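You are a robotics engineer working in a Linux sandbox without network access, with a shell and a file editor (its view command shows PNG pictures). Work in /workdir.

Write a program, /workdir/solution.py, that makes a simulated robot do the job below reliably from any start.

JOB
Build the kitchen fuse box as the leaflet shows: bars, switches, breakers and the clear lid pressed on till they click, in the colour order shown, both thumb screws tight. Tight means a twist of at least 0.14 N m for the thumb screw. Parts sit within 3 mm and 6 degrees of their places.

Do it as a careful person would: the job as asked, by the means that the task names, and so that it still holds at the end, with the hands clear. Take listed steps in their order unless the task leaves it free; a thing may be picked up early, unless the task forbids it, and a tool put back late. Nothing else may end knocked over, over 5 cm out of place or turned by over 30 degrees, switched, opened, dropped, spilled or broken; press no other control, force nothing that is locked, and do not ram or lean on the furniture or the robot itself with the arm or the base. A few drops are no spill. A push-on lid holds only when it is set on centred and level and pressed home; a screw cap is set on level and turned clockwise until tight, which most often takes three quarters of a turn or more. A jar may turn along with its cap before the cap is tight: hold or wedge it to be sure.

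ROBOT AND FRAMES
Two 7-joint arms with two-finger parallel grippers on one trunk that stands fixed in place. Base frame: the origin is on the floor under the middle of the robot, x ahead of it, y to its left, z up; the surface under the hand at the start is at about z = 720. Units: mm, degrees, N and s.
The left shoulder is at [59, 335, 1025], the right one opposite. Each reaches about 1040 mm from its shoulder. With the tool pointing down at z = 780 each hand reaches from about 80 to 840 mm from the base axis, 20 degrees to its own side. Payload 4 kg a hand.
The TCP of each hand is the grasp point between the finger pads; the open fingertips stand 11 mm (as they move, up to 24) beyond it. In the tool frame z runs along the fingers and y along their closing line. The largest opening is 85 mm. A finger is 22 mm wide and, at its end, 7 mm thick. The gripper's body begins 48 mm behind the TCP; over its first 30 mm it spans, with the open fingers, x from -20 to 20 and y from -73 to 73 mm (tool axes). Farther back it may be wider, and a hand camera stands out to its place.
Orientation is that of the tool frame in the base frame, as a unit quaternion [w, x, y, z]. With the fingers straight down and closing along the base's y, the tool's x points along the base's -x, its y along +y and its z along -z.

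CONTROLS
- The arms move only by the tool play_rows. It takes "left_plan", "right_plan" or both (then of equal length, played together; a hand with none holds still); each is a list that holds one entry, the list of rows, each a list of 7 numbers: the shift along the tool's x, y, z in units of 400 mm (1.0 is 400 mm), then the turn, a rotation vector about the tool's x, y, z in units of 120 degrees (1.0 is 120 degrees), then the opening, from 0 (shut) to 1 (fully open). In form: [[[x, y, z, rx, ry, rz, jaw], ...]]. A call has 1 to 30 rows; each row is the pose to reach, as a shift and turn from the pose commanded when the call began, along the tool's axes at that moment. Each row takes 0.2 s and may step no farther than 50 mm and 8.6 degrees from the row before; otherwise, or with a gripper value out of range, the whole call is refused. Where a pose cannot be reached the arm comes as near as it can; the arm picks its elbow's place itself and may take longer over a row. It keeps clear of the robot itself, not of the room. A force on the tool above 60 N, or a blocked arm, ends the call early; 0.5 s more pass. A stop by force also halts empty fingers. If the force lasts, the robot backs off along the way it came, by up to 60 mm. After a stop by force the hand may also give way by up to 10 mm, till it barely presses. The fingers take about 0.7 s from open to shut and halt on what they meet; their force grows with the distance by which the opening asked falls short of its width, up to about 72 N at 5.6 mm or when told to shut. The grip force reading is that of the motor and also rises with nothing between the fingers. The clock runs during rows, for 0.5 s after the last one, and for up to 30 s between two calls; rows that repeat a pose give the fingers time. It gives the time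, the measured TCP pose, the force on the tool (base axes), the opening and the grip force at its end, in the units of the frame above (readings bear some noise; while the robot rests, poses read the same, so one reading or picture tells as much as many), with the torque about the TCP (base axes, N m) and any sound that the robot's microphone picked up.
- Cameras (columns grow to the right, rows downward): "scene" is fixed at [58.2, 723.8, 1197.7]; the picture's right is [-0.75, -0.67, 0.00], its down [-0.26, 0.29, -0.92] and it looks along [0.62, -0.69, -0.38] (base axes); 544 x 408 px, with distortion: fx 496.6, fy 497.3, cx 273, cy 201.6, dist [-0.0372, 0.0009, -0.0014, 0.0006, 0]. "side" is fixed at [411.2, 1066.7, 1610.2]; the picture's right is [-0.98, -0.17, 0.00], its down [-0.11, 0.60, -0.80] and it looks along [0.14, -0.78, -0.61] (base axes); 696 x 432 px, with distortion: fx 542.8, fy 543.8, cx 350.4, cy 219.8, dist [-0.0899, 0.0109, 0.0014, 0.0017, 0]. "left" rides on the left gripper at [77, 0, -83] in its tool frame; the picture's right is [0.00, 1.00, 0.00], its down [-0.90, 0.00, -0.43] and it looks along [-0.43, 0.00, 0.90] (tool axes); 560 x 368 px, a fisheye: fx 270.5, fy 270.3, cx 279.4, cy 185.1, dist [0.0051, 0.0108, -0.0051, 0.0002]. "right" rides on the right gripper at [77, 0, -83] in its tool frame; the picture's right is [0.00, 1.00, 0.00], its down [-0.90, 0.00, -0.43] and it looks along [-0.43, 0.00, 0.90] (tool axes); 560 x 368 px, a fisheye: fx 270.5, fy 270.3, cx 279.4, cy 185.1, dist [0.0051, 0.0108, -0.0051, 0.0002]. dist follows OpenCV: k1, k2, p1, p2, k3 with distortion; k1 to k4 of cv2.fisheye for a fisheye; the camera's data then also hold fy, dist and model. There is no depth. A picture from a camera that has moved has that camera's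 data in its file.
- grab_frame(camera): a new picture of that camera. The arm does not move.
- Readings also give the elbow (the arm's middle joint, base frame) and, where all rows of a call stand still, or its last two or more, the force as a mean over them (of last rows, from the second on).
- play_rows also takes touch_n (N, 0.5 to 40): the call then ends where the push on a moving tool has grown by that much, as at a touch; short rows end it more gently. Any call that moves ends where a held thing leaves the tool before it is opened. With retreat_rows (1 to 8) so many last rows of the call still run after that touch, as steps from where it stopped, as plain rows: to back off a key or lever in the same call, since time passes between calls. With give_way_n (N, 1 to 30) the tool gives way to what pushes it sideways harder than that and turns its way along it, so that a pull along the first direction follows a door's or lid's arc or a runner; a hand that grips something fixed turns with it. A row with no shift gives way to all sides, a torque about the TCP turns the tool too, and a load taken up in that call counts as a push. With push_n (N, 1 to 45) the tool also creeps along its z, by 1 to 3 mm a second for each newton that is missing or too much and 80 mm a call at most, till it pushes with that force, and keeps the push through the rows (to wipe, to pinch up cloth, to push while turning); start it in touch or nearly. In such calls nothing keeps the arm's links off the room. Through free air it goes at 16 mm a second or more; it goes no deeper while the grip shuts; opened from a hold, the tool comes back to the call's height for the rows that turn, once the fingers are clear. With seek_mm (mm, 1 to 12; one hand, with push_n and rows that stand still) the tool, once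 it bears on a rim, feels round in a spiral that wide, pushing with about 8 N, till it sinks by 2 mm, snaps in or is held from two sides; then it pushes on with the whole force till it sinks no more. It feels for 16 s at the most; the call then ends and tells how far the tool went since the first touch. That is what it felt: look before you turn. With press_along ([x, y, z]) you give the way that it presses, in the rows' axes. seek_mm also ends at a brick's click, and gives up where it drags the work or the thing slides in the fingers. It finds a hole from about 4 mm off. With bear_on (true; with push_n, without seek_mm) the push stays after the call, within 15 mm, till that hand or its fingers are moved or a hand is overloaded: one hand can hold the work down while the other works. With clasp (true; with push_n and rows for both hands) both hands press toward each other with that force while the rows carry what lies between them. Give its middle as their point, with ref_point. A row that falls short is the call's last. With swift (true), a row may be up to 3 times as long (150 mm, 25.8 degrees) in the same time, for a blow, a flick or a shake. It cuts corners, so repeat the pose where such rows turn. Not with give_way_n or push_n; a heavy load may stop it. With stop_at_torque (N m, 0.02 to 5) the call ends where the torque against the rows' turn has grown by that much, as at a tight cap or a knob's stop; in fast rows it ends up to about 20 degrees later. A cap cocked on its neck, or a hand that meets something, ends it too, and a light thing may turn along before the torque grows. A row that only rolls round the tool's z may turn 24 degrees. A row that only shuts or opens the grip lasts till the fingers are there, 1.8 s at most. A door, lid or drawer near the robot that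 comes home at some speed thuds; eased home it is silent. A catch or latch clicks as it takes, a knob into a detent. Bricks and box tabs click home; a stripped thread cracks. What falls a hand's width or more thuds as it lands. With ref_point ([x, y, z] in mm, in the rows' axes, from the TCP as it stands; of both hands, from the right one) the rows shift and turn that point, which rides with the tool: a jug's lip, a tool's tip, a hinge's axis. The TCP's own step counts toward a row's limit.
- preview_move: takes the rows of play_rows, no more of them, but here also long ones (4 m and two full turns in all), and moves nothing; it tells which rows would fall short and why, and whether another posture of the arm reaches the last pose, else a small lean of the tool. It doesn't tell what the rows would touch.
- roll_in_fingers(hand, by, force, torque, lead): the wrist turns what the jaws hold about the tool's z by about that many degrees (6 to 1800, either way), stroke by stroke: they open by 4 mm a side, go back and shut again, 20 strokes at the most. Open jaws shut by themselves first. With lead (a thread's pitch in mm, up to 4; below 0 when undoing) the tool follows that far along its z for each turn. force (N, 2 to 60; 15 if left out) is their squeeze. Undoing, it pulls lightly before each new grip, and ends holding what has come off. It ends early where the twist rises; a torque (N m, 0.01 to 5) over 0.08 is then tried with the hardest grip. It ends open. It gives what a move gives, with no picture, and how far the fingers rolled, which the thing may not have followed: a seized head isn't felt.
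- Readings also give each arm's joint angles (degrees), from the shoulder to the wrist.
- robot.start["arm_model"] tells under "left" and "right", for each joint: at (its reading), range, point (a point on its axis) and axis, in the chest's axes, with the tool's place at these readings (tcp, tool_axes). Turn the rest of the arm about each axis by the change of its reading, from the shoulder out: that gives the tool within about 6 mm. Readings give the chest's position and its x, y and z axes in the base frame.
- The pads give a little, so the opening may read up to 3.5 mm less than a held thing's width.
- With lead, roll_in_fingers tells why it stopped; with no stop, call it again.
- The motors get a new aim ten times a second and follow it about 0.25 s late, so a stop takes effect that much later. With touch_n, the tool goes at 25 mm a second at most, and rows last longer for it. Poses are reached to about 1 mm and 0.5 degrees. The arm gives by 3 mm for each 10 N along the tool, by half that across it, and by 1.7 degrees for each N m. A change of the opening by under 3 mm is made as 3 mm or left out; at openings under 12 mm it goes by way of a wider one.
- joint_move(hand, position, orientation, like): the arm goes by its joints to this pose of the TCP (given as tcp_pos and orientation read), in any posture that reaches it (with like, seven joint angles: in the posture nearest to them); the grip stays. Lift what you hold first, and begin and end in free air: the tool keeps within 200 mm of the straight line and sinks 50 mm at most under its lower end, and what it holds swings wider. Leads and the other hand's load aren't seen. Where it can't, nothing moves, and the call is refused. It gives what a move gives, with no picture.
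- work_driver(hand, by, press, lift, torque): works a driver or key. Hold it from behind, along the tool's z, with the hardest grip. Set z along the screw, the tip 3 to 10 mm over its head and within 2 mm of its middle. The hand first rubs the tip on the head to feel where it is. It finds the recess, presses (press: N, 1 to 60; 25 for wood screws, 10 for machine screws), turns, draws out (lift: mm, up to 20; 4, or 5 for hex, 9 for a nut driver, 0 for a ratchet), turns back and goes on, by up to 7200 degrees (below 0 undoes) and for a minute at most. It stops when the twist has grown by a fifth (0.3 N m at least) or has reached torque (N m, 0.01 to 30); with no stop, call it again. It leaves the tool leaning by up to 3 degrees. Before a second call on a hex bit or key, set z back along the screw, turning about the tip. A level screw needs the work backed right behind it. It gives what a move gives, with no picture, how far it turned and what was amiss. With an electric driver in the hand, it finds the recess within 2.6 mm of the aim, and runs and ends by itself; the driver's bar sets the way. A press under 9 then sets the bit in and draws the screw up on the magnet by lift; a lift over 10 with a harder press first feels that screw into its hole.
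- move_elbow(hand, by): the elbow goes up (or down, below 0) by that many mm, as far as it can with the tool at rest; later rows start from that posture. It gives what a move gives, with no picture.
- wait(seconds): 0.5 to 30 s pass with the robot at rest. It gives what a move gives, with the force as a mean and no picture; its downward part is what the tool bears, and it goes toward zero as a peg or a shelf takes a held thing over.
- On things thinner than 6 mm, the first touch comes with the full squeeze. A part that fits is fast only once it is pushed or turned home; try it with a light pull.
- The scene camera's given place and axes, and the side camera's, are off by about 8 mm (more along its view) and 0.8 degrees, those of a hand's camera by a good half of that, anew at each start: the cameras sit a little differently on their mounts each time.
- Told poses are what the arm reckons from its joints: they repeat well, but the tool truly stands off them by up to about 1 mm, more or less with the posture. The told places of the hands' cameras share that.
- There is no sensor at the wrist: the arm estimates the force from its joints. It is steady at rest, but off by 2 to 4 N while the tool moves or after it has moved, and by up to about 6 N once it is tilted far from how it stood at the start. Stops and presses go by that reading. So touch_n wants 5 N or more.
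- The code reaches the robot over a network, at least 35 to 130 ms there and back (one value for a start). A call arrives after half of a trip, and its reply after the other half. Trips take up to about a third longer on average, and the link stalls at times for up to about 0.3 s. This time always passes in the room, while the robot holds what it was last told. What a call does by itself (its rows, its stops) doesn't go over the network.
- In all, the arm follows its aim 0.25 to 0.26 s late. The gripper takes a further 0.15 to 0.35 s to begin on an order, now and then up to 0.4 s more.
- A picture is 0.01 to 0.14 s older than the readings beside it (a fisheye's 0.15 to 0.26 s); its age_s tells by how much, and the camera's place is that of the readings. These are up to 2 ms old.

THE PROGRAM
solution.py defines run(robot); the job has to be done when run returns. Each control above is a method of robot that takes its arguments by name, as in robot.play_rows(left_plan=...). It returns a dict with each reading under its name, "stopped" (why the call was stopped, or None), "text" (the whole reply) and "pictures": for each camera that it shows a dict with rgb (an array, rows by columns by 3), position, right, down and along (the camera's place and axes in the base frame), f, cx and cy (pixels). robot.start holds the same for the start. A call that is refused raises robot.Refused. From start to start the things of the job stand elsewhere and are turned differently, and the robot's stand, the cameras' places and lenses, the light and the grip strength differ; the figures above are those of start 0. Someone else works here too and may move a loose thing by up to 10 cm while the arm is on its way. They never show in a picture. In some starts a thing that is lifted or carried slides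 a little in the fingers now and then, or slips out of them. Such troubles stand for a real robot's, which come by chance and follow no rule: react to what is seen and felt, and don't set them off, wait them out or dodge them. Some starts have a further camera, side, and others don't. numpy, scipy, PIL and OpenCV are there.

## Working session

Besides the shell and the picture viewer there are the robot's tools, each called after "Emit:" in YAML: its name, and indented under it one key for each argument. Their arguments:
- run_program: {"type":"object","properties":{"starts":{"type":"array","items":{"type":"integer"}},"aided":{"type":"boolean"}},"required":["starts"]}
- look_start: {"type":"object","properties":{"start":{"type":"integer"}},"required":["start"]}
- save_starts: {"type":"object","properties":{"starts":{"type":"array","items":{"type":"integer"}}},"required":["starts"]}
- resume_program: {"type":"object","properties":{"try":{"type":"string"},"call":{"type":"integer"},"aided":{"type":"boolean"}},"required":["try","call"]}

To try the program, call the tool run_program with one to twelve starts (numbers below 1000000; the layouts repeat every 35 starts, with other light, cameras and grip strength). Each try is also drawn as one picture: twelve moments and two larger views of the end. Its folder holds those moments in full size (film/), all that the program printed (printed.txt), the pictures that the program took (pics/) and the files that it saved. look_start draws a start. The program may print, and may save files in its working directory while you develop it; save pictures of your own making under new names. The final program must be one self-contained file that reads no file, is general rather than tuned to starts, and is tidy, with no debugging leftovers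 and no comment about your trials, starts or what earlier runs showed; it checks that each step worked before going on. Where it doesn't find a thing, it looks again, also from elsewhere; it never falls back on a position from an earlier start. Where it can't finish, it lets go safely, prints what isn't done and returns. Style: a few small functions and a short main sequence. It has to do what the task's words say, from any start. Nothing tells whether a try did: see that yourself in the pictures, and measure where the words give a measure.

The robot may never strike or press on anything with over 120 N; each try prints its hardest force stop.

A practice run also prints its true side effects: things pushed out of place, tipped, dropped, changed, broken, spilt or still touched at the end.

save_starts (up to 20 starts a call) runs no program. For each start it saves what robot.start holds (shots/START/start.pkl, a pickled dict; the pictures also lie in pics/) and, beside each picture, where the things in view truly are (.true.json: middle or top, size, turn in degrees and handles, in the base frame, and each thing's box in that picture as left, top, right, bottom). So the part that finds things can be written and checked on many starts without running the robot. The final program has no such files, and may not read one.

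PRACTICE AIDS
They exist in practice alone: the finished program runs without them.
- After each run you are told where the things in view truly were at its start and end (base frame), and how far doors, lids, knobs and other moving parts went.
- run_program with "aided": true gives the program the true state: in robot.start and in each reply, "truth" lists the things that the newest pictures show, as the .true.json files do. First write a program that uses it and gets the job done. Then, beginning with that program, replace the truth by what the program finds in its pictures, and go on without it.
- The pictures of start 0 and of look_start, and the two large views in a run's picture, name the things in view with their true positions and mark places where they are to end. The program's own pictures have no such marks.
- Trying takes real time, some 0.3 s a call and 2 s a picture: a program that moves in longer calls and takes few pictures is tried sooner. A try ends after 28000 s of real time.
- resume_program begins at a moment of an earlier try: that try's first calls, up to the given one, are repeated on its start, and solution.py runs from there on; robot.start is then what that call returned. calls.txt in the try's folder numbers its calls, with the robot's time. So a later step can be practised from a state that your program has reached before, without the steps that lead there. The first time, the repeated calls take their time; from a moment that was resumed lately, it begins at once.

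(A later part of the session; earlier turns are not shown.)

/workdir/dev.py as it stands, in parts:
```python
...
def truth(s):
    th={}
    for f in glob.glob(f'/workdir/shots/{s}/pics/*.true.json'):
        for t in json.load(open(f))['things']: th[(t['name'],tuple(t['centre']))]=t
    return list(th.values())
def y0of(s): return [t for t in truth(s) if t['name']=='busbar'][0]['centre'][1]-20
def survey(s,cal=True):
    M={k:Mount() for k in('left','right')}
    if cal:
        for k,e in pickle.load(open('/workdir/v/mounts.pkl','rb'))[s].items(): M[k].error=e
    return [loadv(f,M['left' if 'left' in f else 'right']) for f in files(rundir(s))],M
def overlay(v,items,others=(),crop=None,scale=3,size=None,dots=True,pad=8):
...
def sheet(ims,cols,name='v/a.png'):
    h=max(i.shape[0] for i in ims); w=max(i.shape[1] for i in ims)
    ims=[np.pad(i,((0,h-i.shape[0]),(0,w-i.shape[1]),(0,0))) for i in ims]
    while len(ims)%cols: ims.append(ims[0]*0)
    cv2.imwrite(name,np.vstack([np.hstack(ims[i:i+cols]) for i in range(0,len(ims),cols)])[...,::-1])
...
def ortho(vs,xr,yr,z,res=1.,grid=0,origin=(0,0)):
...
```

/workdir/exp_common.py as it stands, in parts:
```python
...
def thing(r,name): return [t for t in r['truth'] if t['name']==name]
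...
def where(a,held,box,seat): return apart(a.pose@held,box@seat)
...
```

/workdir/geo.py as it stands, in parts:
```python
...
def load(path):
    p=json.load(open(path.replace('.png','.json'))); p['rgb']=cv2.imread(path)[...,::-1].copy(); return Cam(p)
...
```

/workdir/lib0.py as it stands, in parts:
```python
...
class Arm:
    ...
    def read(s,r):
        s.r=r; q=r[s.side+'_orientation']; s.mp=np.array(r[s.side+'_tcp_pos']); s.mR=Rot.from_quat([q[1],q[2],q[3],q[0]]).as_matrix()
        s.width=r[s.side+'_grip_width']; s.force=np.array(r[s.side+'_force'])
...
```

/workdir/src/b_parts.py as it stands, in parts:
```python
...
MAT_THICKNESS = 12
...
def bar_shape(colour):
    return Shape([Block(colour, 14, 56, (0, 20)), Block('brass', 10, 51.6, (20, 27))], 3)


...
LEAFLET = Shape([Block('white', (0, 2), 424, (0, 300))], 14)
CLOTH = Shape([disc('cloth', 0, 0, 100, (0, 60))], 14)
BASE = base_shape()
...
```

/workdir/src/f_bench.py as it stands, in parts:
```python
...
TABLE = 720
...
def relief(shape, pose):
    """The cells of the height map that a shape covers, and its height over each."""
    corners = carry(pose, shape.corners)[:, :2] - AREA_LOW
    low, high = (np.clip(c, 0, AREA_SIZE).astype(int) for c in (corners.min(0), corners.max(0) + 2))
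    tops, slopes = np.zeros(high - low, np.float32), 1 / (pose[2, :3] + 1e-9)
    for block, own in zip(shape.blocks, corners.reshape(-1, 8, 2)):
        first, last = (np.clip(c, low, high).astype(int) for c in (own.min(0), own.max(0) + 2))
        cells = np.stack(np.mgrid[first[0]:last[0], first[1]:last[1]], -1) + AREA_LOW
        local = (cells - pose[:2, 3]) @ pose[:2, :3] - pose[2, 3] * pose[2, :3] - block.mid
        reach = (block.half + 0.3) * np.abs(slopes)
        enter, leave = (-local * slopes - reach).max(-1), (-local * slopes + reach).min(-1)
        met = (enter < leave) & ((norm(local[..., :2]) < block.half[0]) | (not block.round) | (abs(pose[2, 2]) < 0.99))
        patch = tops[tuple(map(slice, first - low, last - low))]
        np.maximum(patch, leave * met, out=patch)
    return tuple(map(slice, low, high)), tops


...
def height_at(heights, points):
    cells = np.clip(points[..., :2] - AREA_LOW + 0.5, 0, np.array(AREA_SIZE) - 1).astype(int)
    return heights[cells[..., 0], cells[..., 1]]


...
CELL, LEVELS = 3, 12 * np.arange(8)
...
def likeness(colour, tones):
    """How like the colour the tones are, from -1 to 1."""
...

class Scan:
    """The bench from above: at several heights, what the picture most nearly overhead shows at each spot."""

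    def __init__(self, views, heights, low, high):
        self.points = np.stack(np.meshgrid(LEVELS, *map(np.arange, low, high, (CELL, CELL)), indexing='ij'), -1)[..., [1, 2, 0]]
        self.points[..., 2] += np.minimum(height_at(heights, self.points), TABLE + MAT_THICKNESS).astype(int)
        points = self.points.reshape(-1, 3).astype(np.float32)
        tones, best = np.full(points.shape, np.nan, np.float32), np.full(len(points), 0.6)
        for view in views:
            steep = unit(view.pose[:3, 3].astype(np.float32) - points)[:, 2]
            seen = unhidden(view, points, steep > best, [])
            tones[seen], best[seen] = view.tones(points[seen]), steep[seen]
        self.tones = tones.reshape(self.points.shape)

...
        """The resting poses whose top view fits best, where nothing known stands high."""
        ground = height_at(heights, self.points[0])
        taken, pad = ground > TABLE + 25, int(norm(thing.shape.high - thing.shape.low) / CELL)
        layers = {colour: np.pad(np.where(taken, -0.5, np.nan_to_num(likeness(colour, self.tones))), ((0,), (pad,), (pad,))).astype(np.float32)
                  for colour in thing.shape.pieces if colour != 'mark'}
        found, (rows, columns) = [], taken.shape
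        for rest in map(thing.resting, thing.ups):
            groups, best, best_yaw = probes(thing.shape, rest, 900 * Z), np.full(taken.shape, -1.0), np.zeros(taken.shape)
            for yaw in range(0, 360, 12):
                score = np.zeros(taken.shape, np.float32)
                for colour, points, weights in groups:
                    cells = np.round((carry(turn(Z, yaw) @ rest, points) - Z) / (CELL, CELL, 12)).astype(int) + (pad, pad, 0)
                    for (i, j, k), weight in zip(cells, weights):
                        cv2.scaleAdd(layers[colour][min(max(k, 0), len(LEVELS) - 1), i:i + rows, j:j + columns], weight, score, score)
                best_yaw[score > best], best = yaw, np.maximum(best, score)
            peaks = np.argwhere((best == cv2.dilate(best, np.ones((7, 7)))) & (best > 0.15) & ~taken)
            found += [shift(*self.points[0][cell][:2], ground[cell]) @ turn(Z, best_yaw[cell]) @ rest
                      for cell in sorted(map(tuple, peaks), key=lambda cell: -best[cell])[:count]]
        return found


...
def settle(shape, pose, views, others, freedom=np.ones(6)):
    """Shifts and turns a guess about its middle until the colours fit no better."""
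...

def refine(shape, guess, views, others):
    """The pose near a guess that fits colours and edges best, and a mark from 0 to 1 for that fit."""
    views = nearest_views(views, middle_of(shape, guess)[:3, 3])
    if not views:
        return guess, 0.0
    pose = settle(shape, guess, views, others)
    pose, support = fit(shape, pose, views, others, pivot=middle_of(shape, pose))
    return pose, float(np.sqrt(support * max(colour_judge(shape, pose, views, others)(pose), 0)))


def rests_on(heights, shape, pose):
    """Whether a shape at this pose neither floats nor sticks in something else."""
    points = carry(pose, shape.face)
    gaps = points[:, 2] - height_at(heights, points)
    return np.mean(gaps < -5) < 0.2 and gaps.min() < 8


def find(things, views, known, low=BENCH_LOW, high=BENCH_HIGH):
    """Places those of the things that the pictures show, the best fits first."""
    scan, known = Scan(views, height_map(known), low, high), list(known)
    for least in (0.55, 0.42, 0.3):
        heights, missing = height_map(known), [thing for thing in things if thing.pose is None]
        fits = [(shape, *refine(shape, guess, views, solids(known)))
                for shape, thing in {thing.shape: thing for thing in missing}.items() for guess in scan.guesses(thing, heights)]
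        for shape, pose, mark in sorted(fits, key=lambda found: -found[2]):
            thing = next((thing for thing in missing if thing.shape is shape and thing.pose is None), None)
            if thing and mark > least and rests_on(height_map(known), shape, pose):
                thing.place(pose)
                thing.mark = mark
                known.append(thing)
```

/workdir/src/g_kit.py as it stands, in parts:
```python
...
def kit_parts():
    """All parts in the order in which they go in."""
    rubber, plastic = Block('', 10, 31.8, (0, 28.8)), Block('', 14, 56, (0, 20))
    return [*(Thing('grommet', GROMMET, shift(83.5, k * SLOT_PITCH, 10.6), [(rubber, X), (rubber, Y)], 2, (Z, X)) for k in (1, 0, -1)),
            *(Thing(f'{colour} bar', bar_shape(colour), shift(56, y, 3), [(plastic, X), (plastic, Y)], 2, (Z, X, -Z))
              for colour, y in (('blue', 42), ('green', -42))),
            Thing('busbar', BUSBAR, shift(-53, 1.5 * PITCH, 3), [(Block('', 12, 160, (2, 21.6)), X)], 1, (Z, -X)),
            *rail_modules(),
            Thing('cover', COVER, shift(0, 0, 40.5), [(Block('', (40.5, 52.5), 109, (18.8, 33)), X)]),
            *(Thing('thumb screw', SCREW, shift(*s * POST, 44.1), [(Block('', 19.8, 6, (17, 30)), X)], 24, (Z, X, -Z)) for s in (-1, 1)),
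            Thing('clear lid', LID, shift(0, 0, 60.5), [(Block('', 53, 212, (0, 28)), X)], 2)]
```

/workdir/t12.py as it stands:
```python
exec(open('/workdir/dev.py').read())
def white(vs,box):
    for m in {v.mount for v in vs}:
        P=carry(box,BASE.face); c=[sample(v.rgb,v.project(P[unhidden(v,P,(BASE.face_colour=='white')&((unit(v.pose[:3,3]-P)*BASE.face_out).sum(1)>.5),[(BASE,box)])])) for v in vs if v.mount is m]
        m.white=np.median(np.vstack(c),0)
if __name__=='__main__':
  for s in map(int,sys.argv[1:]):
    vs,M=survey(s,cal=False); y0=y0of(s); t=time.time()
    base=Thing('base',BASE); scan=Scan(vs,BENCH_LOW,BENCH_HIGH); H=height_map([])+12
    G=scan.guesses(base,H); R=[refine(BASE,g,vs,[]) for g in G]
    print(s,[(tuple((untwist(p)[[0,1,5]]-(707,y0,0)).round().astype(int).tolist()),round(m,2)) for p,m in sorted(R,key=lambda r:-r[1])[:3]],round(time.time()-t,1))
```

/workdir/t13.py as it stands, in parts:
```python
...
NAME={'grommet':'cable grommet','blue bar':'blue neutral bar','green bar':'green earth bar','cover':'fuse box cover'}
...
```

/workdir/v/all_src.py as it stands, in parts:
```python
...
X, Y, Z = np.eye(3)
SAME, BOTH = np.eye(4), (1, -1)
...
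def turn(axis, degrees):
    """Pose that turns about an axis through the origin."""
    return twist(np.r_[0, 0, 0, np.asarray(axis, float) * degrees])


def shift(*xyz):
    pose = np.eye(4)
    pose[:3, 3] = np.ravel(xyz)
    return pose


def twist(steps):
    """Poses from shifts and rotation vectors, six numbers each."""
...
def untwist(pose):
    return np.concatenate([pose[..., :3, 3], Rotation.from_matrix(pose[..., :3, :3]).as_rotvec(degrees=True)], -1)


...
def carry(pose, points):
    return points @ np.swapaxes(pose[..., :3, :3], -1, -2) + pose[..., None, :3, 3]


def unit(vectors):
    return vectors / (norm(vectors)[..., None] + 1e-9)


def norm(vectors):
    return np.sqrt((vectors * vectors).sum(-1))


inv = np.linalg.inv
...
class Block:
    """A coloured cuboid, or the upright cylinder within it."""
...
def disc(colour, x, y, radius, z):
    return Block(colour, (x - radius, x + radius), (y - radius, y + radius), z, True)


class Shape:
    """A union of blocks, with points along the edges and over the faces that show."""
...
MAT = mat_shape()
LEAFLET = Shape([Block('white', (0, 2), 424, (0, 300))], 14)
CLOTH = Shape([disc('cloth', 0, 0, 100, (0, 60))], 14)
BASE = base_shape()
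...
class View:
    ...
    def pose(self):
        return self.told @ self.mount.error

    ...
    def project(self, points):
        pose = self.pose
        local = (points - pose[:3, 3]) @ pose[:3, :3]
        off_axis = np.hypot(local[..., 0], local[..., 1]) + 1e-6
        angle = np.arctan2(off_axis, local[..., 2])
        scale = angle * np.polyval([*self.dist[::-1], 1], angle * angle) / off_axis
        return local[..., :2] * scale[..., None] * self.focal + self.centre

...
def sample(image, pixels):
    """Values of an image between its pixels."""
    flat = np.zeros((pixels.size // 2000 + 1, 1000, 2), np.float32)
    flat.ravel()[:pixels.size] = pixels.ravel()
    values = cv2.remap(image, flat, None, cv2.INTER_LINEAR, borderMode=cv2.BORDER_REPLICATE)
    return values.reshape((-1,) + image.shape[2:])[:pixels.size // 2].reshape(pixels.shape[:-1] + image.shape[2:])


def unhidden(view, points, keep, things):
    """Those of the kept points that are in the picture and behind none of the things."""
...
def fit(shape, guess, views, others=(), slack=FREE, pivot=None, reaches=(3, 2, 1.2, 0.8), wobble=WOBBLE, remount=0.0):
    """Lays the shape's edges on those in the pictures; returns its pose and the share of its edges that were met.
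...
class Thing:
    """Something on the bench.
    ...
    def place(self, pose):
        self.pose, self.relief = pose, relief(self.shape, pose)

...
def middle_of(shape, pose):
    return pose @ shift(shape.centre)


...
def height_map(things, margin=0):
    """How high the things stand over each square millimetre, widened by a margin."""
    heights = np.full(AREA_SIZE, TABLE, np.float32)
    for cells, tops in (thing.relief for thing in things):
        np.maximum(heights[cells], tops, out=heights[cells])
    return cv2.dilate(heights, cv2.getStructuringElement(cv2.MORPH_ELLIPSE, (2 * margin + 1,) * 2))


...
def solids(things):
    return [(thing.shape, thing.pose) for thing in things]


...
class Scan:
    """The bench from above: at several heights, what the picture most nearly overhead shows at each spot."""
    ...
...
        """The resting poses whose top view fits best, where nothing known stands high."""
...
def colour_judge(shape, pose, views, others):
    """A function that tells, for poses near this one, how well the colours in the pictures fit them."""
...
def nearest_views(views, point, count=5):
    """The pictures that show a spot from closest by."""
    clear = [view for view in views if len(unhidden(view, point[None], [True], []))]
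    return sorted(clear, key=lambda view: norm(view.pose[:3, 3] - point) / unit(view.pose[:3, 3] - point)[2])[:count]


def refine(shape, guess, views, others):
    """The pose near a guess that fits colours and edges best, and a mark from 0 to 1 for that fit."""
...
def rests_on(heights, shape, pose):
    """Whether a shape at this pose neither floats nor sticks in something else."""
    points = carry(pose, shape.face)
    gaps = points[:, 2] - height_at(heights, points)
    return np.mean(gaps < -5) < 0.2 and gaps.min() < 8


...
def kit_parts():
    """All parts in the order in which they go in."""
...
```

```bash
cd /workdir; cat > t14.py <<'E'
exec(open('/workdir/t13.py').read().split("if __name__=='__main__':\n  for s in map(int,sys.argv[1:]):\n    vs,box")[0])
def setup(s):
    vs,M=survey(s); y0=y0of(s); box,q=fit(BASE,shift(707,y0,732),vs); white(vs,box)
    known=[Thing('mat',MAT),Thing('base',Shape([Block('white',170,250,(0,40))],0))]
    for k in known: k.place(box)
    things=kit_parts()+[Thing('leaflet',LEAFLET,ups=(unit(np.array([-.5,0,.866])),)),Thing('cloth',CLOTH)]
    for t,p in zip(things,pickle.load(open(f'v/det{s}.pkl','rb'))[1]):
        if p is not None: t.place(p)
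    return vs,box,known,things
if __name__=='__main__':
  ims=[]
  for s,name in ((0,'leaflet'),(2,'leaflet'),(4,'blank module'),(5,'blank module'),(1,'blue bar'),(5,'blue bar')):
    vs,box,known,things=setup(s); th=[t for t in things if t.name==name][0]; known+=[t for t in things if t is not th and t.pose is not None and t.name!='leaflet']
    H=height_map(known); sc=Scan(vs,H,(450,box[1,3]-700),(1050,box[1,3]+520)); G=sc.guesses(th,H)
    print(s,name,[t['centre'] for t in truth(s) if t['name']==NAME.get(name,name)])
    for g in G:
        p,m=refine(th.shape,g,vs,solids(known)); print('  ',middle_of(th.shape,g)[:3,3].round(),g[2,:3].round(1),'->',untwist(middle_of(th.shape,p)).round(),round(m,2),rests_on(H,th.shape,p))
    for t in truth(s):
        if t['name']==NAME.get(name,name):
            P=shift(t['centre'])@turn(Z,t['yaw']+90)@shift(-th.shape.centre); V=nearest_views(vs,np.array(t['centre'],float))
            print('  true',colour_judge(th.shape,P,V,solids(known))(P),fit(th.shape,P,V,solids(known))[1])
            ims+=[overlay(v,[(th.shape,P)],solids(known),size=(300,300),dots=False) for v in V]
  sheet(ims,5)
E
python3 t14.py
```

```text
0 leaflet []
   [903.  63. 850.] [-0.5  0.   0.9] -> [903.  59. 860. -41.   6. 163.] 0.0 True
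   [897.  36. 850.] [-0.5  0.   0.9] -> [894.  31. 852. -44.   4. 162.] 0.07 True
   [894.  24. 850.] [-0.5  0.   0.9] -> [893.  29. 854. -43.   6. 162.] 0.07 True
   [849.  72. 850.] [-0.5  0.   0.9] -> [849.  68. 850. -44.   6. 164.] 0.0 True
2 leaflet []
   [879.  31. 850.] [-0.5  0.   0.9] -> [878.  33. 851. -44.   4. 162.] 0.0 True
   [915.  34. 850.] [-0.5  0.   0.9] -> [ 916.   32.  854.   47.   -1. -173.] 0.0 True
   [909.  22. 850.] [-0.5  0.   0.9] -> [908.  13. 851. -42.   5. 162.] 0.0 True
   [903.  40. 850.] [-0.5  0.   0.9] -> [904.  38. 850. -50.  -2. 173.] 0.0 True
4 blank module [[755.0, -320.0, 765.0]]
   [ 657. -183.  766.] [0. 0. 1.] -> [ 655. -172.  762.    6.    1.    3.] 0.33 False
   [ 645. -183.  766.] [0. 0. 1.] -> [ 646. -172.  767.   -2.  -13.  173.] 0.3 False
   [ 645. -147.  766.] [0. 0. 1.] -> [ 645. -162.  767.    5.    0.    1.] 0.31 False
   [ 756. -150.  766.] [0. 0. 1.] -> [ 756. -166.  758.  -22.   -2.    1.] 0.44 False
   [ 675. -186.  773.] [1. 0. 0.] -> [ 670. -186.  790.   -1.  -89.    1.] 0.28 False
   [ 630. -186.  773.] [1. 0. 0.] -> [ 632. -182.  775. -124.   -5. -122.] 0.18 True
   [ 627. -147.  773.] [1. 0. 0.] -> [ 633. -151.  772. -132.   -0. -122.] 0.18 False
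   [ 750. -147.  773.] [1. 0. 0.] -> [ 751. -146.  783.    5.  -85.    4.] 0.2 True
   [903. 213. 729.] [0. 1. 0.] -> [ 905.  214.  727.   35.  -73. -104.] 0.24 True
   [ 750. -300.  741.] [0. 1. 0.] -> [ 753. -299.  754.   -2. -116. -133.] 0.34 False
   [ 870. -150.  729.] [0. 1. 0.] -> [ 866. -152.  731.   53.  -69.  -74.] 0.22 True
   [933. 219. 729.] [0. 1. 0.] -> [920. 215. 728.  95.  20.   8.] 0.2 True
  true 0.5959385841016638 0.6459330391856917
5 blank module [[755.0, -420.0, 765.0]]
   [ 657. -427.  766.] [0. 0. 1.] -> [ 661. -426.  768.   -1.   -5.   -4.] 0.21 False
   [ 645. -427.  766.] [0. 0. 1.] -> [ 645. -426.  771.   24.    0.  178.] 0.25 False
   [ 636. -283.  766.] [0. 0. 1.] -> [ 651. -269.  760.    3.    1.  174.] 0.35 False
   [ 756. -430.  766.] [0. 0. 1.] -> [ 755. -420.  765.   -0.    0. -180.] 0.6 True
   [ 636. -430.  773.] [1. 0. 0.] -> [ 637. -425.  774. -124.    5. -122.] 0.25 False
   [ 654. -430.  773.] [1. 0. 0.] -> [ 663. -430.  773. -127.   -1. -127.] 0.27 True
   [ 747. -403.  773.] [1. 0. 0.] -> [ 747. -402.  774.   -1.  -84.   -0.] 0.34 True
   [ 630. -286.  773.] [1. 0. 0.] -> [ 636. -281.  771. -126.   -7. -127.] 0.2 False
   [909. 119. 729.] [0. 1. 0.] -> [ 905.  118.  730.   39.  -84. -104.] 0.19 True
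   [ 921. -232.  729.] [0. 1. 0.] -> [ 921. -235.  734.   61.  -70.  -75.] 0.17 True
   [924. 137. 729.] [0. 1. 0.] -> [934. 129. 735.  -3. 108. 139.] 0.26 True
   [951. 125. 729.] [0. 1. 0.] -> [946. 125. 726.  53.  88.  90.] 0.18 True
  true 0.5393438354934814 0.6715871779394074
1 blue bar [[503.0, -131.0, 734.0]]
   [1014. -452.  734.] [0. 0. 1.] -> [1019. -456.  741.   26.   26.  145.] 0.0 True
   [1014. -302.  734.] [0. 0. 1.] -> [1012. -296.  730.    5.   14.  130.] 0.0 True
   [1017. -167.  734.] [0. 0. 1.] -> [1010. -167.  735.   -6.    3.  127.] 0.0 True
   [1005. -332.  734.] [0. 0. 1.] -> [1003. -336.  736.   62.   -8.  157.] 0.0 True
   [ 510. -134.  727.] [1. 0. 0.] -> [ 508. -137.  724.    2.  -90.   -3.] 0.09 True
   [1023. -341.  727.] [1. 0. 0.] -> [1024. -341.  724.   16. -108.    6.] 0.0 True
   [1023. -491.  727.] [1. 0. 0.] -> [1025. -485.  729.   61.  -72.  -12.] 0.0 False
   [1026. -203.  727.] [1. 0. 0.] -> [1024. -200.  721.    0.  -94.    9.] 0.0 True
   [ 510. -134.  734.] [ 0.  0. -1.] -> [ 512. -132.  725. -176.    1.  -34.] 0.04 True
   [1008. -191.  734.] [ 0.  0. -1.] -> [1009. -195.  728.  -37.  162.  -26.] 0.0 True
   [1005. -326.  734.] [ 0.  0. -1.] -> [1007. -326.  741.   29. -170.   19.] 0.0 True
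   [1005. -476.  734.] [ 0.  0. -1.] -> [1014. -474.  734.  -28.  173.   -2.] 0.0 True
  true 0.4454968757763498 0.596718586840595
5 blue bar [[557.0, -315.0, 746.0]]
   [1020. -382.  734.] [0. 0. 1.] -> [1030. -375.  733.   19.   10.  134.] 0.0 True
   [1023. -238.  734.] [0. 0. 1.] -> [1020. -226.  727.  -10.    8.  154.] 0.14 True
   [1008. -631.  734.] [0. 0. 1.] -> [1015. -622.  734.   -2.    6.  125.] 0.0 True
   [1008. -481.  734.] [0. 0. 1.] -> [1005. -484.  735.    7.   -4.  143.] 0.0 True
   [ 564. -316.  739.] [1. 0. 0.] -> [ 567. -315.  747.    0. -103.    3.] 0.25 True
   [ 549. -496.  739.] [1. 0. 0.] -> [ 548. -497.  739.   16.  -86.   16.] 0.29 True
   [1017. -520.  727.] [1. 0. 0.] -> [1018. -520.  731.   53. -103.   -9.] 0.0 True
   [1035. -400.  727.] [1. 0. 0.] -> [1039. -397.  728.  -26.  -85.  -44.] 0.0 True
   [ 999. -508.  734.] [ 0.  0. -1.] -> [1015. -502.  733.   18. -178.   -1.] 0.04 True
   [ 999. -658.  734.] [ 0.  0. -1.] -> [1005. -645.  736.    5. -168.   -7.] 0.05 True
   [1011. -409.  734.] [ 0.  0. -1.] -> [1011. -409.  728.  -39.  174.   16.] 0.03 True
   [1017.  260.  734.] [ 0.  0. -1.] -> [1018.  258.  733. -176.   -8.   -5.] 0.06 True
  true 0.3485836268873273 0.6569290388530405
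```

View /workdir/v/a.png

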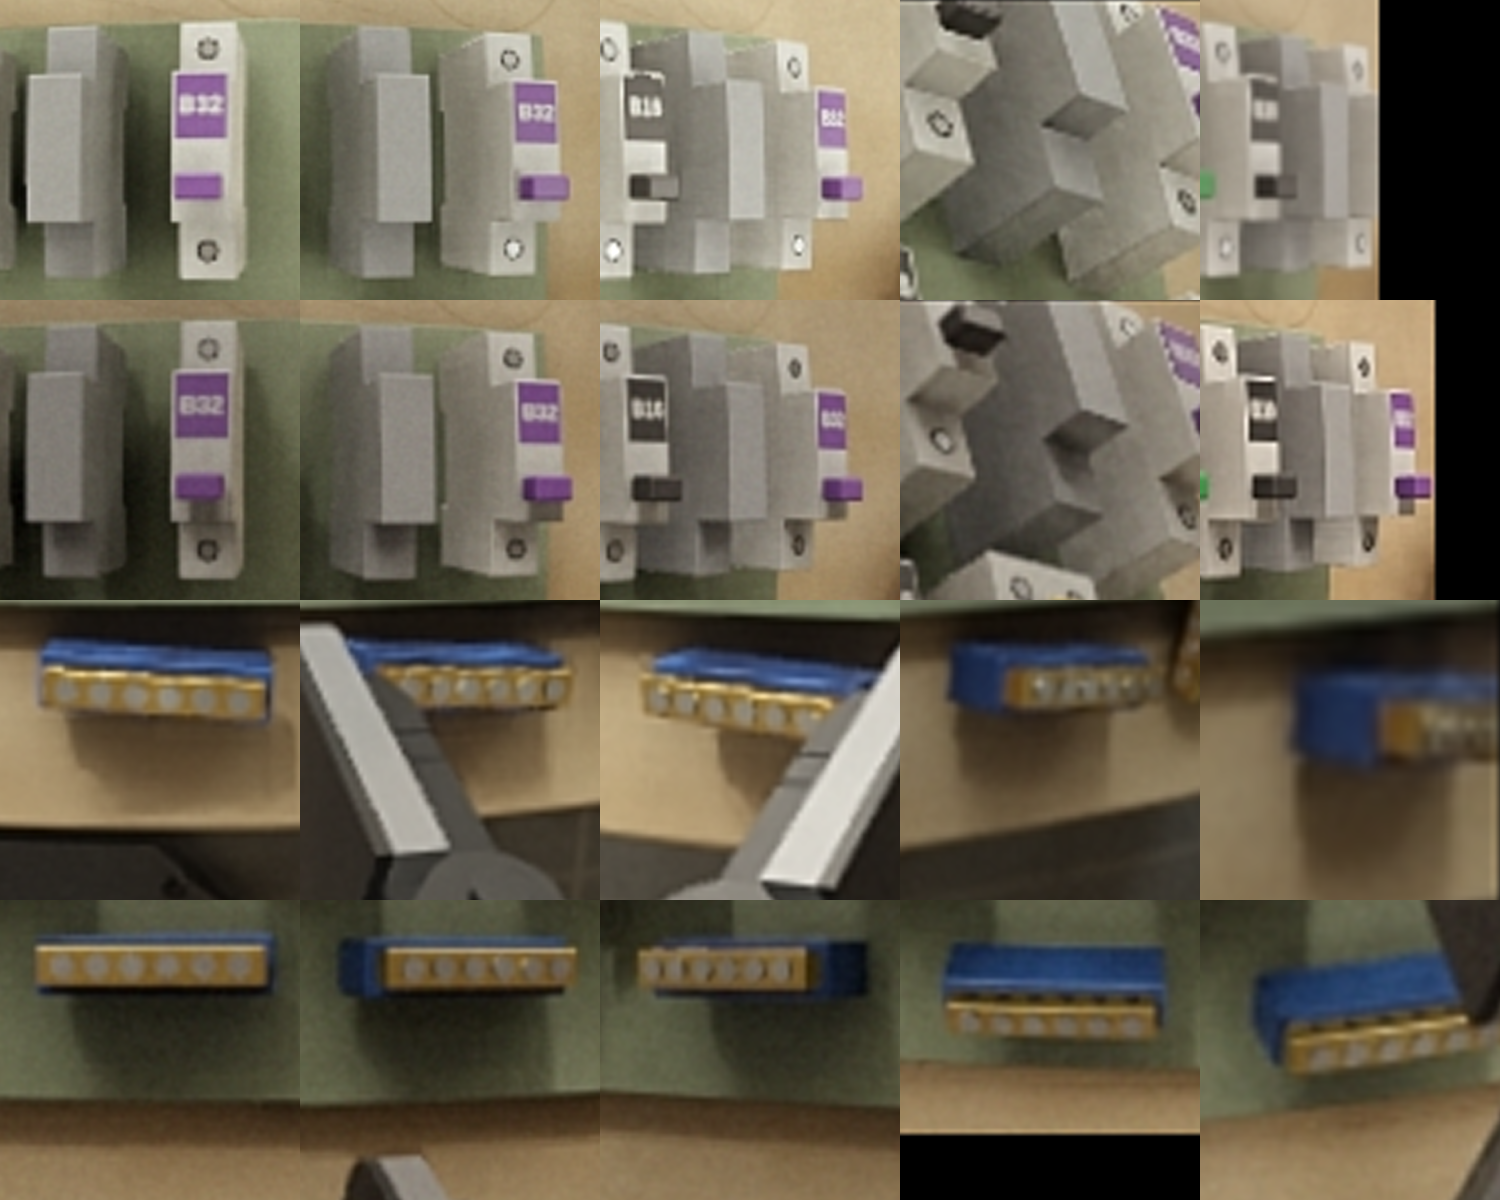

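```bash
cd /workdir; cat > t15.py <<'E'
exec(open('/workdir/t14.py').read().split("if __name__=='__main__':\n  ims")[0])
ims=[]
for s in (1,4):
    vs,box,known,things=setup(s); y0=box[1,3]
    V=[v for v in vs if v.pose[1,3]<y0-200]
    u,w=np.meshgrid(np.arange(-400,-720,-1.5),np.arange(80,-240,-1.5)); best=np.full(u.shape,-1e9); Hh=np.zeros(u.shape)
    for z in range(716,860,3):
        P=np.stack([w+707,u+y0,0*u+z],-1); I=[]
        for v in V:
            g=np.log(sample(v.rgb,v.project(P)).mean(-1)+4); g=g-cv2.GaussianBlur(g,(0,0),4); I.append(g/np.sqrt(cv2.GaussianBlur(g*g,(0,0),6)+1e-4))
        sc=sum(cv2.GaussianBlur(I[i]*I[j],(0,0),6) for i in range(len(I)) for j in range(i)); Hh[sc>best]=z; best=np.maximum(best,sc)
    ims+=[cv2.resize(ortho(V,(-240,80),(-720,-400),770,1.5,50,(707,y0)),(500,500)),cv2.resize(cv2.applyColorMap(((Hh-716)/144*255).astype(np.uint8),cv2.COLORMAP_JET)[...,::-1],(500,500))]
    print(Hh[20::16,20::16].astype(int)-720)
sheet(ims,4)
E
python3 t15.py; python3 - <<'E'
import json,numpy as np,cv2
c=json.load(open('/workdir/start0/pics/000_side.json'))
K=np.array([[c['f'],0,c['cx']],[0,c['fy'],c['cy']],[0,0,1]]);R=np.array([c['right'],c['down'],c['along']]).T
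def ray(u,v): x=cv2.undistortPoints(np.array([[[u,v]]],float),K,np.array(c['dist']))[0,0]; return np.array(c['position']),R@np.r_[x,1]
c2=json.load(open('/workdir/start0/pics/000_scene.json'))
for uv in((222,110),(352,118),(219,44),(352,42)):
    o,d=ray(*uv); print(uv,[(o+d*(z-o[2])/d[2]).round() for z in (720,850,950)])
c=c2;K=np.array([[c['f'],0,c['cx']],[0,c['fy'],c['cy']],[0,0,1]]);R=np.array([c['right'],c['down'],c['along']]).T
for uv in((322,62),(540,92),(325,145),(540,175),(505,180)):
    o,d=ray(*uv); print(uv,[(o+d*(z-o[2])/d[2]).round() for z in (720,850,950,1000)])
E
```

```text
[[ -1   2  -1  -1  98  95  -4  41  41   2  17 116  23]
 [  5  -1  -1  -1  71  32  41  53  77  62  47  83  23]
 [ -1   2  -1  68  65 116  89  83   5  71   2  -4  23]
 [ -1   2  71  20 137 134   2  17  11  41   2  -4  59]
 [ -1  11 101 131 137 137  65  26 110  53  95 113 122]
 [ -1   2  41 110 113 125  44  35  29  71  59  32 107]
 [ -1  14  41 110 137 134 104  38  65 107 119 137 101]
 [ -1   2  56 116 116  65  47  23  50 104  11  23 119]
 [ -1  80  -1 116 134  41  83  35 125  68  -1  14  -1]
 [  2  50   5  74 107  89  89  23  71  14   8  -1  -4]
 [ 59  56   5  83  56  65  -4  11  62   2  14  -4  74]
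 [ 95  71 101 113  86 107  80  83  95  74  74 137 104]
 [ 41  50   5 122  11  56  50  35   5  32  32  32  17]]
[[ 74  -1  -1  -1 119  -1   5   2  -4  20  11  14   2]
 [  8  -1  -1  -1  68  38  -4   2  77  56 116  11  86]
 [ -1  -1  71  68  35  29 107 104   8  92  50  11 137]
 [  2   2  71  17  20 134  59 107 104  92 104   8  56]
 [  2  11  44 125  95  -4 137 128  68  98 131 125  53]
 [ 11   5  44 113 113  14 116  41  38  77 104 125 137]
 [ -1  14  41 116 125  23 137  62  53  50   5  65  77]
 [  8  95  53 116 116  65 125 104  53  53   2  -4  20]
 [ 47  80  -4  89  38  71  -4 107  74  65 137   5  -4]
 [ 47 116  -4  83  29  50  53  80  77  65  32  59  29]
 [ 44  47  -4  -4   8  65  26  86  -4  56  59  77  80]
 [ 47  47  74  -4 110  92  80  -4 119  14  35  89  -4]
 [ 59 125  74 131  98  44  20  20  41  47  17  14   5]]
(222, 110) [array([1207., -666.,  720.]), array([1090., -413.,  850.]), array([1001., -219.,  950.])]
(352, 118) [array([ 716., -681.,  720.]), array([ 671., -426.,  850.]), array([ 637., -230.,  950.])]
(219, 44) [array([ 1489., -1356.,   720.]), array([ 1332., -1002.,   850.]), array([1211., -730.,  950.])]
(352, 42) [array([  856., -1481.,   720.]), array([  791., -1109.,   850.]), array([ 741., -823.,  950.])]
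(322, 62) [array([ 2398., -2458.,   720.]), array([ 1762., -1592.,   850.]), array([1272., -926.,  950.]), array([1027., -593., 1000.])]
(540, 92) [array([  769., -2240.,   720.]), array([  575., -1434.,   850.]), array([ 427., -813.,  950.]), array([ 352., -503., 1000.])]
(325, 145) [array([1025., -626.,  720.]), array([ 762., -258.,  850.]), array([560.,  24., 950.]), array([ 458.,  165., 1000.])]
(540, 175) [array([ 378., -794.,  720.]), array([ 291., -381.,  850.]), array([224., -63., 950.]), array([ 190.,   96., 1000.])]
(505, 180) [array([ 440., -681.,  720.]), array([ 336., -299.,  850.]), array([256.,  -5., 950.]), array([ 216.,  142., 1000.])]
```

View /workdir/v/a.png

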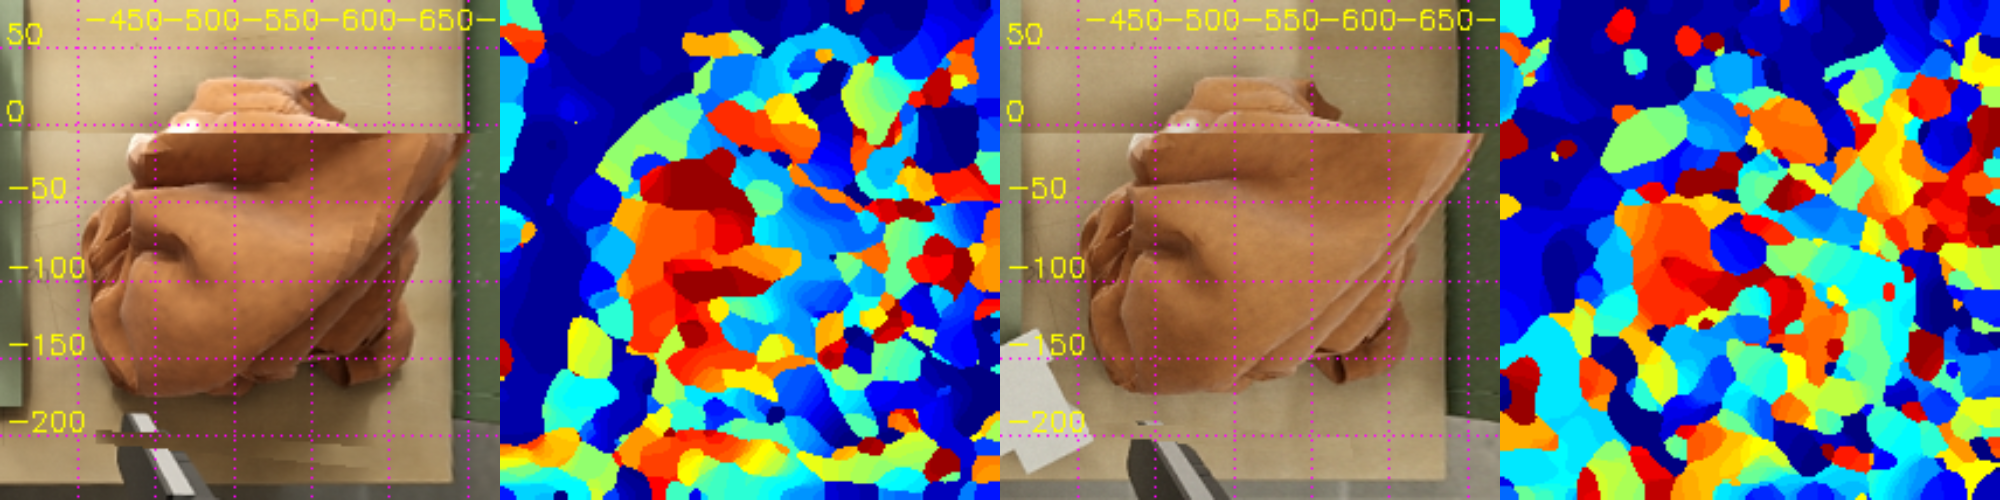

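```bash
cd /workdir; python3 - <<'E'
s=open('src/b_parts.py').read()
s=s.replace("CLOTH = Shape([disc('cloth', 0, 0, 100, (0, 60))], 14)","CLOTH = Shape([disc('cloth', 0, 0, 105, (0, 70)), disc('cloth', 0, 0, 85, (70, 125))], 14)\nSURROUNDINGS = Shape([Block('', 900, (s * 700, s * 999), 500) for s in BOTH], 0)")
s=s.replace("Block('brass', 10, 51.6, (20, 27))], 3)","Block('brass', 10, 51.6, (20, 27)),\n                  *(disc('mark', 0, y, 2.9, (27, 27.1)) for y in (np.arange(6) - 2.5) * 8.4)], 2.2)")
open('src/b_parts.py','w').write(s)
s=open('src/f_bench.py').read()
s=s.replace("np.where(taken, -0.5, np.nan_to_num(likeness(colour, self.tones))), ((0,), (pad,), (pad,))).astype(np.float32)","np.where(taken, -1, np.nan_to_num(likeness(colour, self.tones), nan=-1)), ((0,), (pad,), (pad,)), 'edge').astype(np.float32)")
s=s.replace('''            found += [shift(*self.points[0][cell][:2], ground[cell]) @ turn(Z, best_yaw[cell]) @ rest
                      for cell in sorted(map(tuple, peaks), key=lambda cell: -best[cell])[:count]]
''','''            poses = (shift(*self.points[0][cell][:2], ground[cell]) @ turn(Z, best_yaw[cell]) @ rest
                     for cell in sorted(map(tuple, peaks), key=lambda cell: -best[cell]))
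            found += itertools.islice((pose for pose in poses if rests_on(heights, thing.shape, pose, 0.45)), count)
''')
s=s.replace('''def rests_on(heights, shape, pose):''','''def rests_on(heights, shape, pose, sunk=0.2):''').replace("np.mean(gaps < -5) < 0.2","np.mean(gaps < -5) < sunk")
s+='''

def find_leaflet(views, box, others):
    """The pose of the leaflet, which leans back on its stand behind the box."""
    grid = np.array([(x, y, -MAT_THICKNESS, 0, 0, yaw) for x in range(110, 260, 15) for y in range(-200, 201, 20) for yaw in range(-25, 26, 5)])
    poses = box @ twist(grid) @ turn(Y, 30)
    views = nearest_views(views, carry(box, 200 * X[None])[0])
    for _ in range(2):
        poses = poses[np.argsort(-colour_judge(LEAFLET, poses[0] if _ else poses[len(poses) // 2], views, others)(poses))]
    return refine(LEAFLET, poses[0], views, others)
'''
open('src/f_bench.py','w').write(s)
s=open('t13.py').read()
s=s.replace('''    things=kit_parts()+[Thing('leaflet',LEAFLET,ups=(unit(np.array([-.5,0,.866])),)),Thing('cloth',CLOTH)]
    t=time.time(); find(things,vs,known,(450,y0-700),(1050,y0+520)); return vs,box,known,things,time.time()-t''',
'''    things=kit_parts(); t=time.time(); L,C=Thing('leaflet',LEAFLET),Thing('cloth',CLOTH)
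    p,L.mark=find_leaflet(vs,box,solids(known)); L.place(p); H=height_map(known+[L])
    C.place(Scan(vs,H,(450,y0-700),(1000,y0+520)).guesses(C,H)[0]); C.mark=0
    find(things,vs,known+[L,C],(450,y0-520),(950,y0+520)); return vs,box,known,things+[L,C],time.time()-t''')
open('t13.py','w').write(s)
E
(python3 t13.py 0 1 2 3 6 7 11 12 13 > v/l1.txt & python3 t13.py 4 5 9 10 14 15 16 17 18 > v/l2.txt; wait); cat v/l1.txt v/l2.txt
```

```text
0 72s thumb s(-154, -145, 15) t1 m0.75 | thumb s(-155, -85, 15) t3 m0.72 | clear l(-158, 318, 15) t1 m0.57 | leaflet(215, 2, 120) t31 m0.59 | cloth(-74, -508, 50) tnan m0.00
1 56s busbar:d19 tilt7/0 m0.48 | thumb s(-155, -86, 16) t3 m0.66 | thumb s(-123, -151, 10) t90 m0.66 | clear l(-139, 284, 18) t3 m0.66 | leaflet(230, 67, 117) t30 m0.00 | cloth(-83, -550, 51) t0 m0.00
2 57s thumb s(-154, -144, 16) t1 m0.68 | thumb s(-108, -121, 10) t91 m0.62 | clear l(-140, 283, 18) t3 m0.62 | leaflet(231, 53, 117) t30 m0.00 | cloth(-80, -541, 51) tnan m0.00
3 61s green bar:d6 tilt173/90 m0.55 | thumb s(-155, -119, 10) t92 m0.64 | thumb s(129, -70, -2) t93 m0.51 | clear l(-139, 283, 17) t4 m0.62 | leaflet(261, -100, 118) t30 m0.00 | cloth(-71, -553, 50) t0 m0.00
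6 52s green bar:d1 tilt82/90 m0.61 | thumb s(-154, -145, 16) t3 m0.65 | thumb s(-133, -104, 11) t92 m0.64 | clear l(-168, 260, 16) t1 m0.53 | leaflet(291, -13, 118) t30 m0.00 | cloth(-71, -553, 50) t0 m0.00
7 63s blue bar:d2 tilt1/0 m0.48 | green bar:d1 tilt89/90 m0.50 | blank module:MISSING | thumb s(-141, -164, 10) t91 m0.63 | thumb s(-121, -99, 9) t90 m0.60 | clear l(-140, 283, 17) t1 m0.63 | leaflet(288, -80, 118) t30 m0.00 | cloth(-77, -517, 50) t0 m0.00
11 62s grommet:d3 tilt7/0 m0.59 | thumb s(-155, -85, 15) t1 m0.69 | thumb s(-154, -85, 15) t1 m0.67 | clear l(-162, 247, 15) t3 m0.57 | leaflet(273, 20, 117) t30 m0.00 | cloth(-83, -538, 51) tnan m0.00
12 58s blank module:MISSING | thumb s(-110, -92, 10) t92 m0.58 | thumb s(-155, -23, 11) t98 m0.56 | clear l(-140, 284, 18) t3 m0.77 | leaflet(276, -33, 117) t30 m0.00 | cloth(-80, -547, 51) t0 m0.00
13 63s grommet:d1 tilt81/90 m0.65 | busbar:d1 tilt7/0 m0.63 | black breaker:MISSING | blank module:d133 tilt0/0 m0.60 | thumb s(-155, -86, 15) t4 m0.68 | thumb s(-117, -122, 10) t93 m0.60 | clear l(-139, 284, 17) t3 m0.70 | leaflet(261, -107, 117) t30 m0.00 | cloth(-83, -553, 50) tnan m0.00
4 58s blank module:d23 tilt95/0 m0.33 | thumb s(-132, -99, 10) t91 m0.61 | thumb s(113, 35, -2) t92 m0.54 | clear l(-175, 263, 16) t3 m0.67 | leaflet(245, 13, 118) t30 m0.00 | cloth(-83, -550, 51) t0 m0.00
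5 69s green bar:MISSING | blank module:d15 tilt89/0 m0.37 | thumb s(-155, -85, 15) t2 m0.70 | thumb s(-131, -165, 10) t90 m0.61 | clear l(-140, 284, 16) t3 m0.61 | leaflet(230, 7, 118) t30 m0.00 | cloth(-116, -514, 51) tnan m0.00
9 61s grommet:d4 tilt1/0 m0.60 | grommet:d2 tilt8/0 m0.60 | green bar:d1 tilt67/67 m0.42 | thumb s(-154, -85, 15) t1 m0.63 | thumb s(-110, -137, 11) t92 m0.61 | clear l(-175, 274, 15) t4 m0.52 | leaflet(216, -80, 115) t30 m0.67 | cloth(-83, -550, 51) t0 m0.00
10 66s blank module:d717 tilt80/0 m0.30 | thumb s(-154, -145, 15) t1 m0.69 | thumb s(-154, -85, 15) t2 m0.69 | clear l(-140, 284, 15) t1 m0.55 | leaflet(245, -127, 118) t30 m0.00 | cloth(-71, -508, 50) tnan m0.00
14 61s black breaker:d465 tilt79/0 m0.31 | blank module:d45 tilt1/0 m0.62 | thumb s(-154, -85, 15) t1 m0.70 | thumb s(-114, -89, 10) t91 m0.59 | clear l(-171, 239, 17) t1 m0.52 | leaflet(260, -47, 118) t30 m0.00 | cloth(-74, -535, 51) t0 m0.00
15 62s blue bar:d1 tilt2/0 m0.45 | blank module:MISSING | thumb s(-155, -85, 15) t2 m0.64 | thumb s(-124, -159, 9) t93 m0.61 | clear l(-140, 282, 17) t2 m0.60 | leaflet(273, -100, 118) t30 m0.00 | cloth(-83, -550, 51) t0 m0.00
16 52s thumb s(-154, -85, 15) t0 m0.69 | thumb s(-114, -94, 10) t91 m0.62 | clear l(-139, 283, 18) t3 m0.77 | leaflet(291, -47, 118) t30 m0.00 | cloth(-83, -547, 50) tnan m0.00
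17 53s blank module:MISSING | thumb s(-154, -84, 16) t2 m0.65 | thumb s(-108, -123, 10) t91 m0.59 | clear l(-140, 284, 17) t3 m0.70 | leaflet(230, 7, 118) t30 m0.00 | cloth(-83, -550, 51) tnan m0.00
18 54s green bar:MISSING | thumb s(-157, -114, 10) t91 m0.65 | thumb s(113, -81, -2) t90 m0.51 | clear l(-139, 283, 19) t3 m0.67 | leaflet(273, 60, 118) t30 m0.00 | cloth(-77, -520, 51) t0 m0.00/workdir/t13.py:20: RuntimeWarning: invalid value encountered in arccos
  else: out.append(f"{th.name[:7]}{tuple((th.middle-box[:3,3]).round().astype(int).tolist())} t{np.degrees(np.arccos(th.pose[2,2])):.0f} m{th.mark:.2f}")
/workdir/t13.py:20: RuntimeWarning: invalid value encountered in arccos
  else: out.append(f"{th.name[:7]}{tuple((th.middle-box[:3,3]).round().astype(int).tolist())} t{np.degrees(np.arccos(th.pose[2,2])):.0f} m{th.mark:.2f}")
```

```bash
cd /workdir; python3 - <<'E'
s=open('src/b_parts.py').read()
s=s.replace("* 8.4)], 2.2)","* 8.4)], 3)")
open('src/b_parts.py','w').write(s)
s=open('src/g_kit.py').read()
s=s.replace("2, (Z, X, -Z))\n              for","2, (Z, X))\n              for")
open('src/g_kit.py','w').write(s)
s=open('src/f_bench.py').read()
s=s.replace('''        met = (enter < leave) & ((norm(local[..., :2]) < block.half[0]) | (not block.round) | (abs(pose[2, 2]) < 0.99))
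''','''        met = enter < leave
        if block.round and abs(pose[2, 2]) > 0.99:
            met &= norm(local[..., :2] + leave[..., None] * pose[2, :2]) < block.half[0]
''')
a=s.index('class Scan:'); b=s.index('        found, (rows, columns)')
s=s[:a]+'''class Scan:
    """The bench from above: at several heights, what the pictures most nearly overhead show at each spot."""

    def __init__(self, views, heights, low, high):
        points = np.stack(np.meshgrid(LEVELS, *map(np.arange, low, high, (CELL, CELL)), indexing='ij'), -1)[..., [1, 2, 0]].astype(np.float32)
        points[..., 2] += np.minimum(height_at(heights, points), TABLE + MAT_THICKNESS)
        self.floor, flat = points[0], points.reshape(-1, 3)
        steep = np.array([unit(view.pose[:3, 3].astype(np.float32) - flat)[:, 2] for view in views])
        for view, own in zip(views, steep):
            own[unhidden(view, flat, own > 0.6, [])] += 1
        tones = np.full((3, *flat.shape), np.nan, np.float32)
        for rank, chosen in enumerate(np.argsort(-steep, 0)[:3]):
            for index, view in enumerate(views):
                seen = (chosen == index) & (steep[index] > 1)
                tones[rank, seen] = view.tones(flat[seen])
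        self.tones, self.layers = tones.reshape(3, *points.shape), {}

    def layer(self, colour):
        """How well the pictures agree on this colour at each spot and height."""
        if colour not in self.layers:
            like = likeness(colour, self.tones)
            mean = np.nansum(like, 0) / np.isfinite(like).sum(0).clip(1)
            self.layers[colour] = np.nan_to_num((mean + np.fmin.reduce(like)) / 2, nan=-1).astype(np.float32)
        return self.layers[colour]

    def guesses(self, thing, heights, count=4):
        """The resting poses whose top view fits best, where nothing known stands high."""
        ground = height_at(heights, self.floor)
        taken, pad = ground > TABLE + 25, int(norm(thing.shape.high - thing.shape.low) / CELL)
        layers = {colour: np.pad(np.where(taken, -1, self.layer(colour)), ((0,), (pad,), (pad,)), 'edge')
                  for colour in thing.shape.pieces if colour != 'mark'}
'''+s[b:]
s=s.replace("shift(*self.points[0][cell][:2], ground[cell])","shift(*self.floor[cell][:2], ground[cell])")
s=s.replace("for shape, pose, mark in sorted(fits, key=lambda found: -found[2]):","for shape, pose, mark in sorted(fits, key=lambda found: -found[2] - 0.05 * len(found[0].pieces)):")
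s=s.replace("for least in (0.55, 0.42, 0.3):","for least in (0.45, 0.4, 0.35):")
s=s.replace('''    return refine(LEAFLET, poses[0], views, others)''','''    return fit(LEAFLET, settle(LEAFLET, poses[0], views, others, np.array([1, 1, 0, 0, 0, 1])), views, others, slack=(5, 5, 1, 0.3, 1, 3))''')
open('src/f_bench.py','w').write(s)
s=open('t13.py').read()
s=s.replace("np.arccos(th.pose[2,2])","np.arccos(th.pose[2,2].clip(-1,1))")
open('t13.py','w').write(s)
E
python3 -m cProfile -s tottime t13.py 4 2>&1 | head -30 | cut -c1-200
```

```text
4 52s black breaker:d45 tilt0/0 m0.37 | blank module:d132 tilt0/0 m0.70 | thumb s(-132, -99, 10) t91 m0.61 | thumb s(113, 35, -2) t93 m0.56 | clear l(-175, 263, 16) t3 m0.67 | leaflet(245, 18, 116) t3
         9470878 function calls (9456229 primitive calls) in 54.805 seconds

   Ordered by: internal time

   ncalls  tottime  percall  cumtime  percall filename:lineno(function)
   146794   10.372    0.000   11.089    0.000 all_src:171(crosses)
    42546    4.098    0.000    5.409    0.000 all_src:626(likeness)
    74882    3.787    0.000    5.911    0.000 all_src:309(project)
   214050    3.202    0.000    3.202    0.000 {scaleAdd}
   110905    2.971    0.000   14.579    0.000 all_src:160(hides)
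   442527    2.525    0.000    2.525    0.000 {method 'reduce' of 'numpy.ufunc' objects}
     4602    2.205    0.000    6.248    0.001 all_src:358(trace)
    56423    2.031    0.000    2.031    0.000 {remap}
       19    1.413    0.074    7.314    0.385 all_src:685(guesses)
    74882    1.243    0.000    1.913    0.000 _polynomial_impl.py:711(polyval)
      258    1.211    0.005   13.239    0.051 all_src:390(fit)
     4626    1.157    0.000    6.742    0.001 all_src:641(probes)
    66473    1.096    0.000    1.358    0.000 all_src:56(carry)
    42605    1.029    0.000    6.410    0.000 all_src:317(tones)
    13857    1.000    0.000   14.266    0.001 all_src:340(unhidden)
    33240    0.760    0.000    1.032    0.000 _index_tricks_impl.py:344(__getitem__)
    14912    0.726    0.000    1.323    0.000 all_src:28(twist)
   142921    0.579    0.000    0.864    0.000 numeric.py:1420(normalize_axis_tuple)
    56423    0.489    0.000    2.784    0.000 all_src:332(sample)
   183233    0.446    0.000    0.446    0.000 all_src:301(pose)
        2    0.433    0.216    5.373    2.686 all_src:663(__init__)
    70407    0.416    0.000    1.463    0.000 numeric.py:1482(moveaxis)
    74882    0.372    0.000    0.459    0.000 numeric.py:98(zeros_like)
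    18408    0.371    0.000    1.384    0.000 all_src:366(<genexpr>)
```

```bash
cd /workdir; python3 - <<'E'
s=open('src/f_bench.py').read()
s=s.replace("0.05 * len(found[0].pieces)","0.12 * len(found[0].pieces)")
s=s.replace('''    views = nearest_views(views, middle_of(shape, guess)[:3, 3])
    if not views:''','''    views, others = nearest_views(views, middle_of(shape, guess)[:3, 3]), neighbours(shape, guess, others)
    if not views:''')
s=s.replace('''def refine(shape''','''def neighbours(shape, pose, others):
    """Those of the others that stand close enough to hide part of a shape."""
    middle, size = middle_of(shape, pose)[None, :3, 3], norm(shape.high - shape.low) / 2
    return [(other, place) for other, place in others
            if norm((np.abs(carry(inv(place), middle)[0] - other.centre) - (other.high - other.low) / 2).clip(0)) < size + 50]


def refine(shape''')
open('src/f_bench.py','w').write(s)
E
(python3 t13.py 0 1 3 5 7 11 12 13 19 20 21 22 23 24 25 26 > v/l1.txt & python3 t13.py 4 9 10 14 15 17 18 27 28 29 30 31 32 33 34 2 > v/l2.txt; wait); cat v/l1.txt v/l2.txt | sed 's/thumb s/S/g; s/clear l/L/g'
```

```text
Still running in the background as job /tmp/bash_jobs.1000/937b1c9b1340 (pid 4155).
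```

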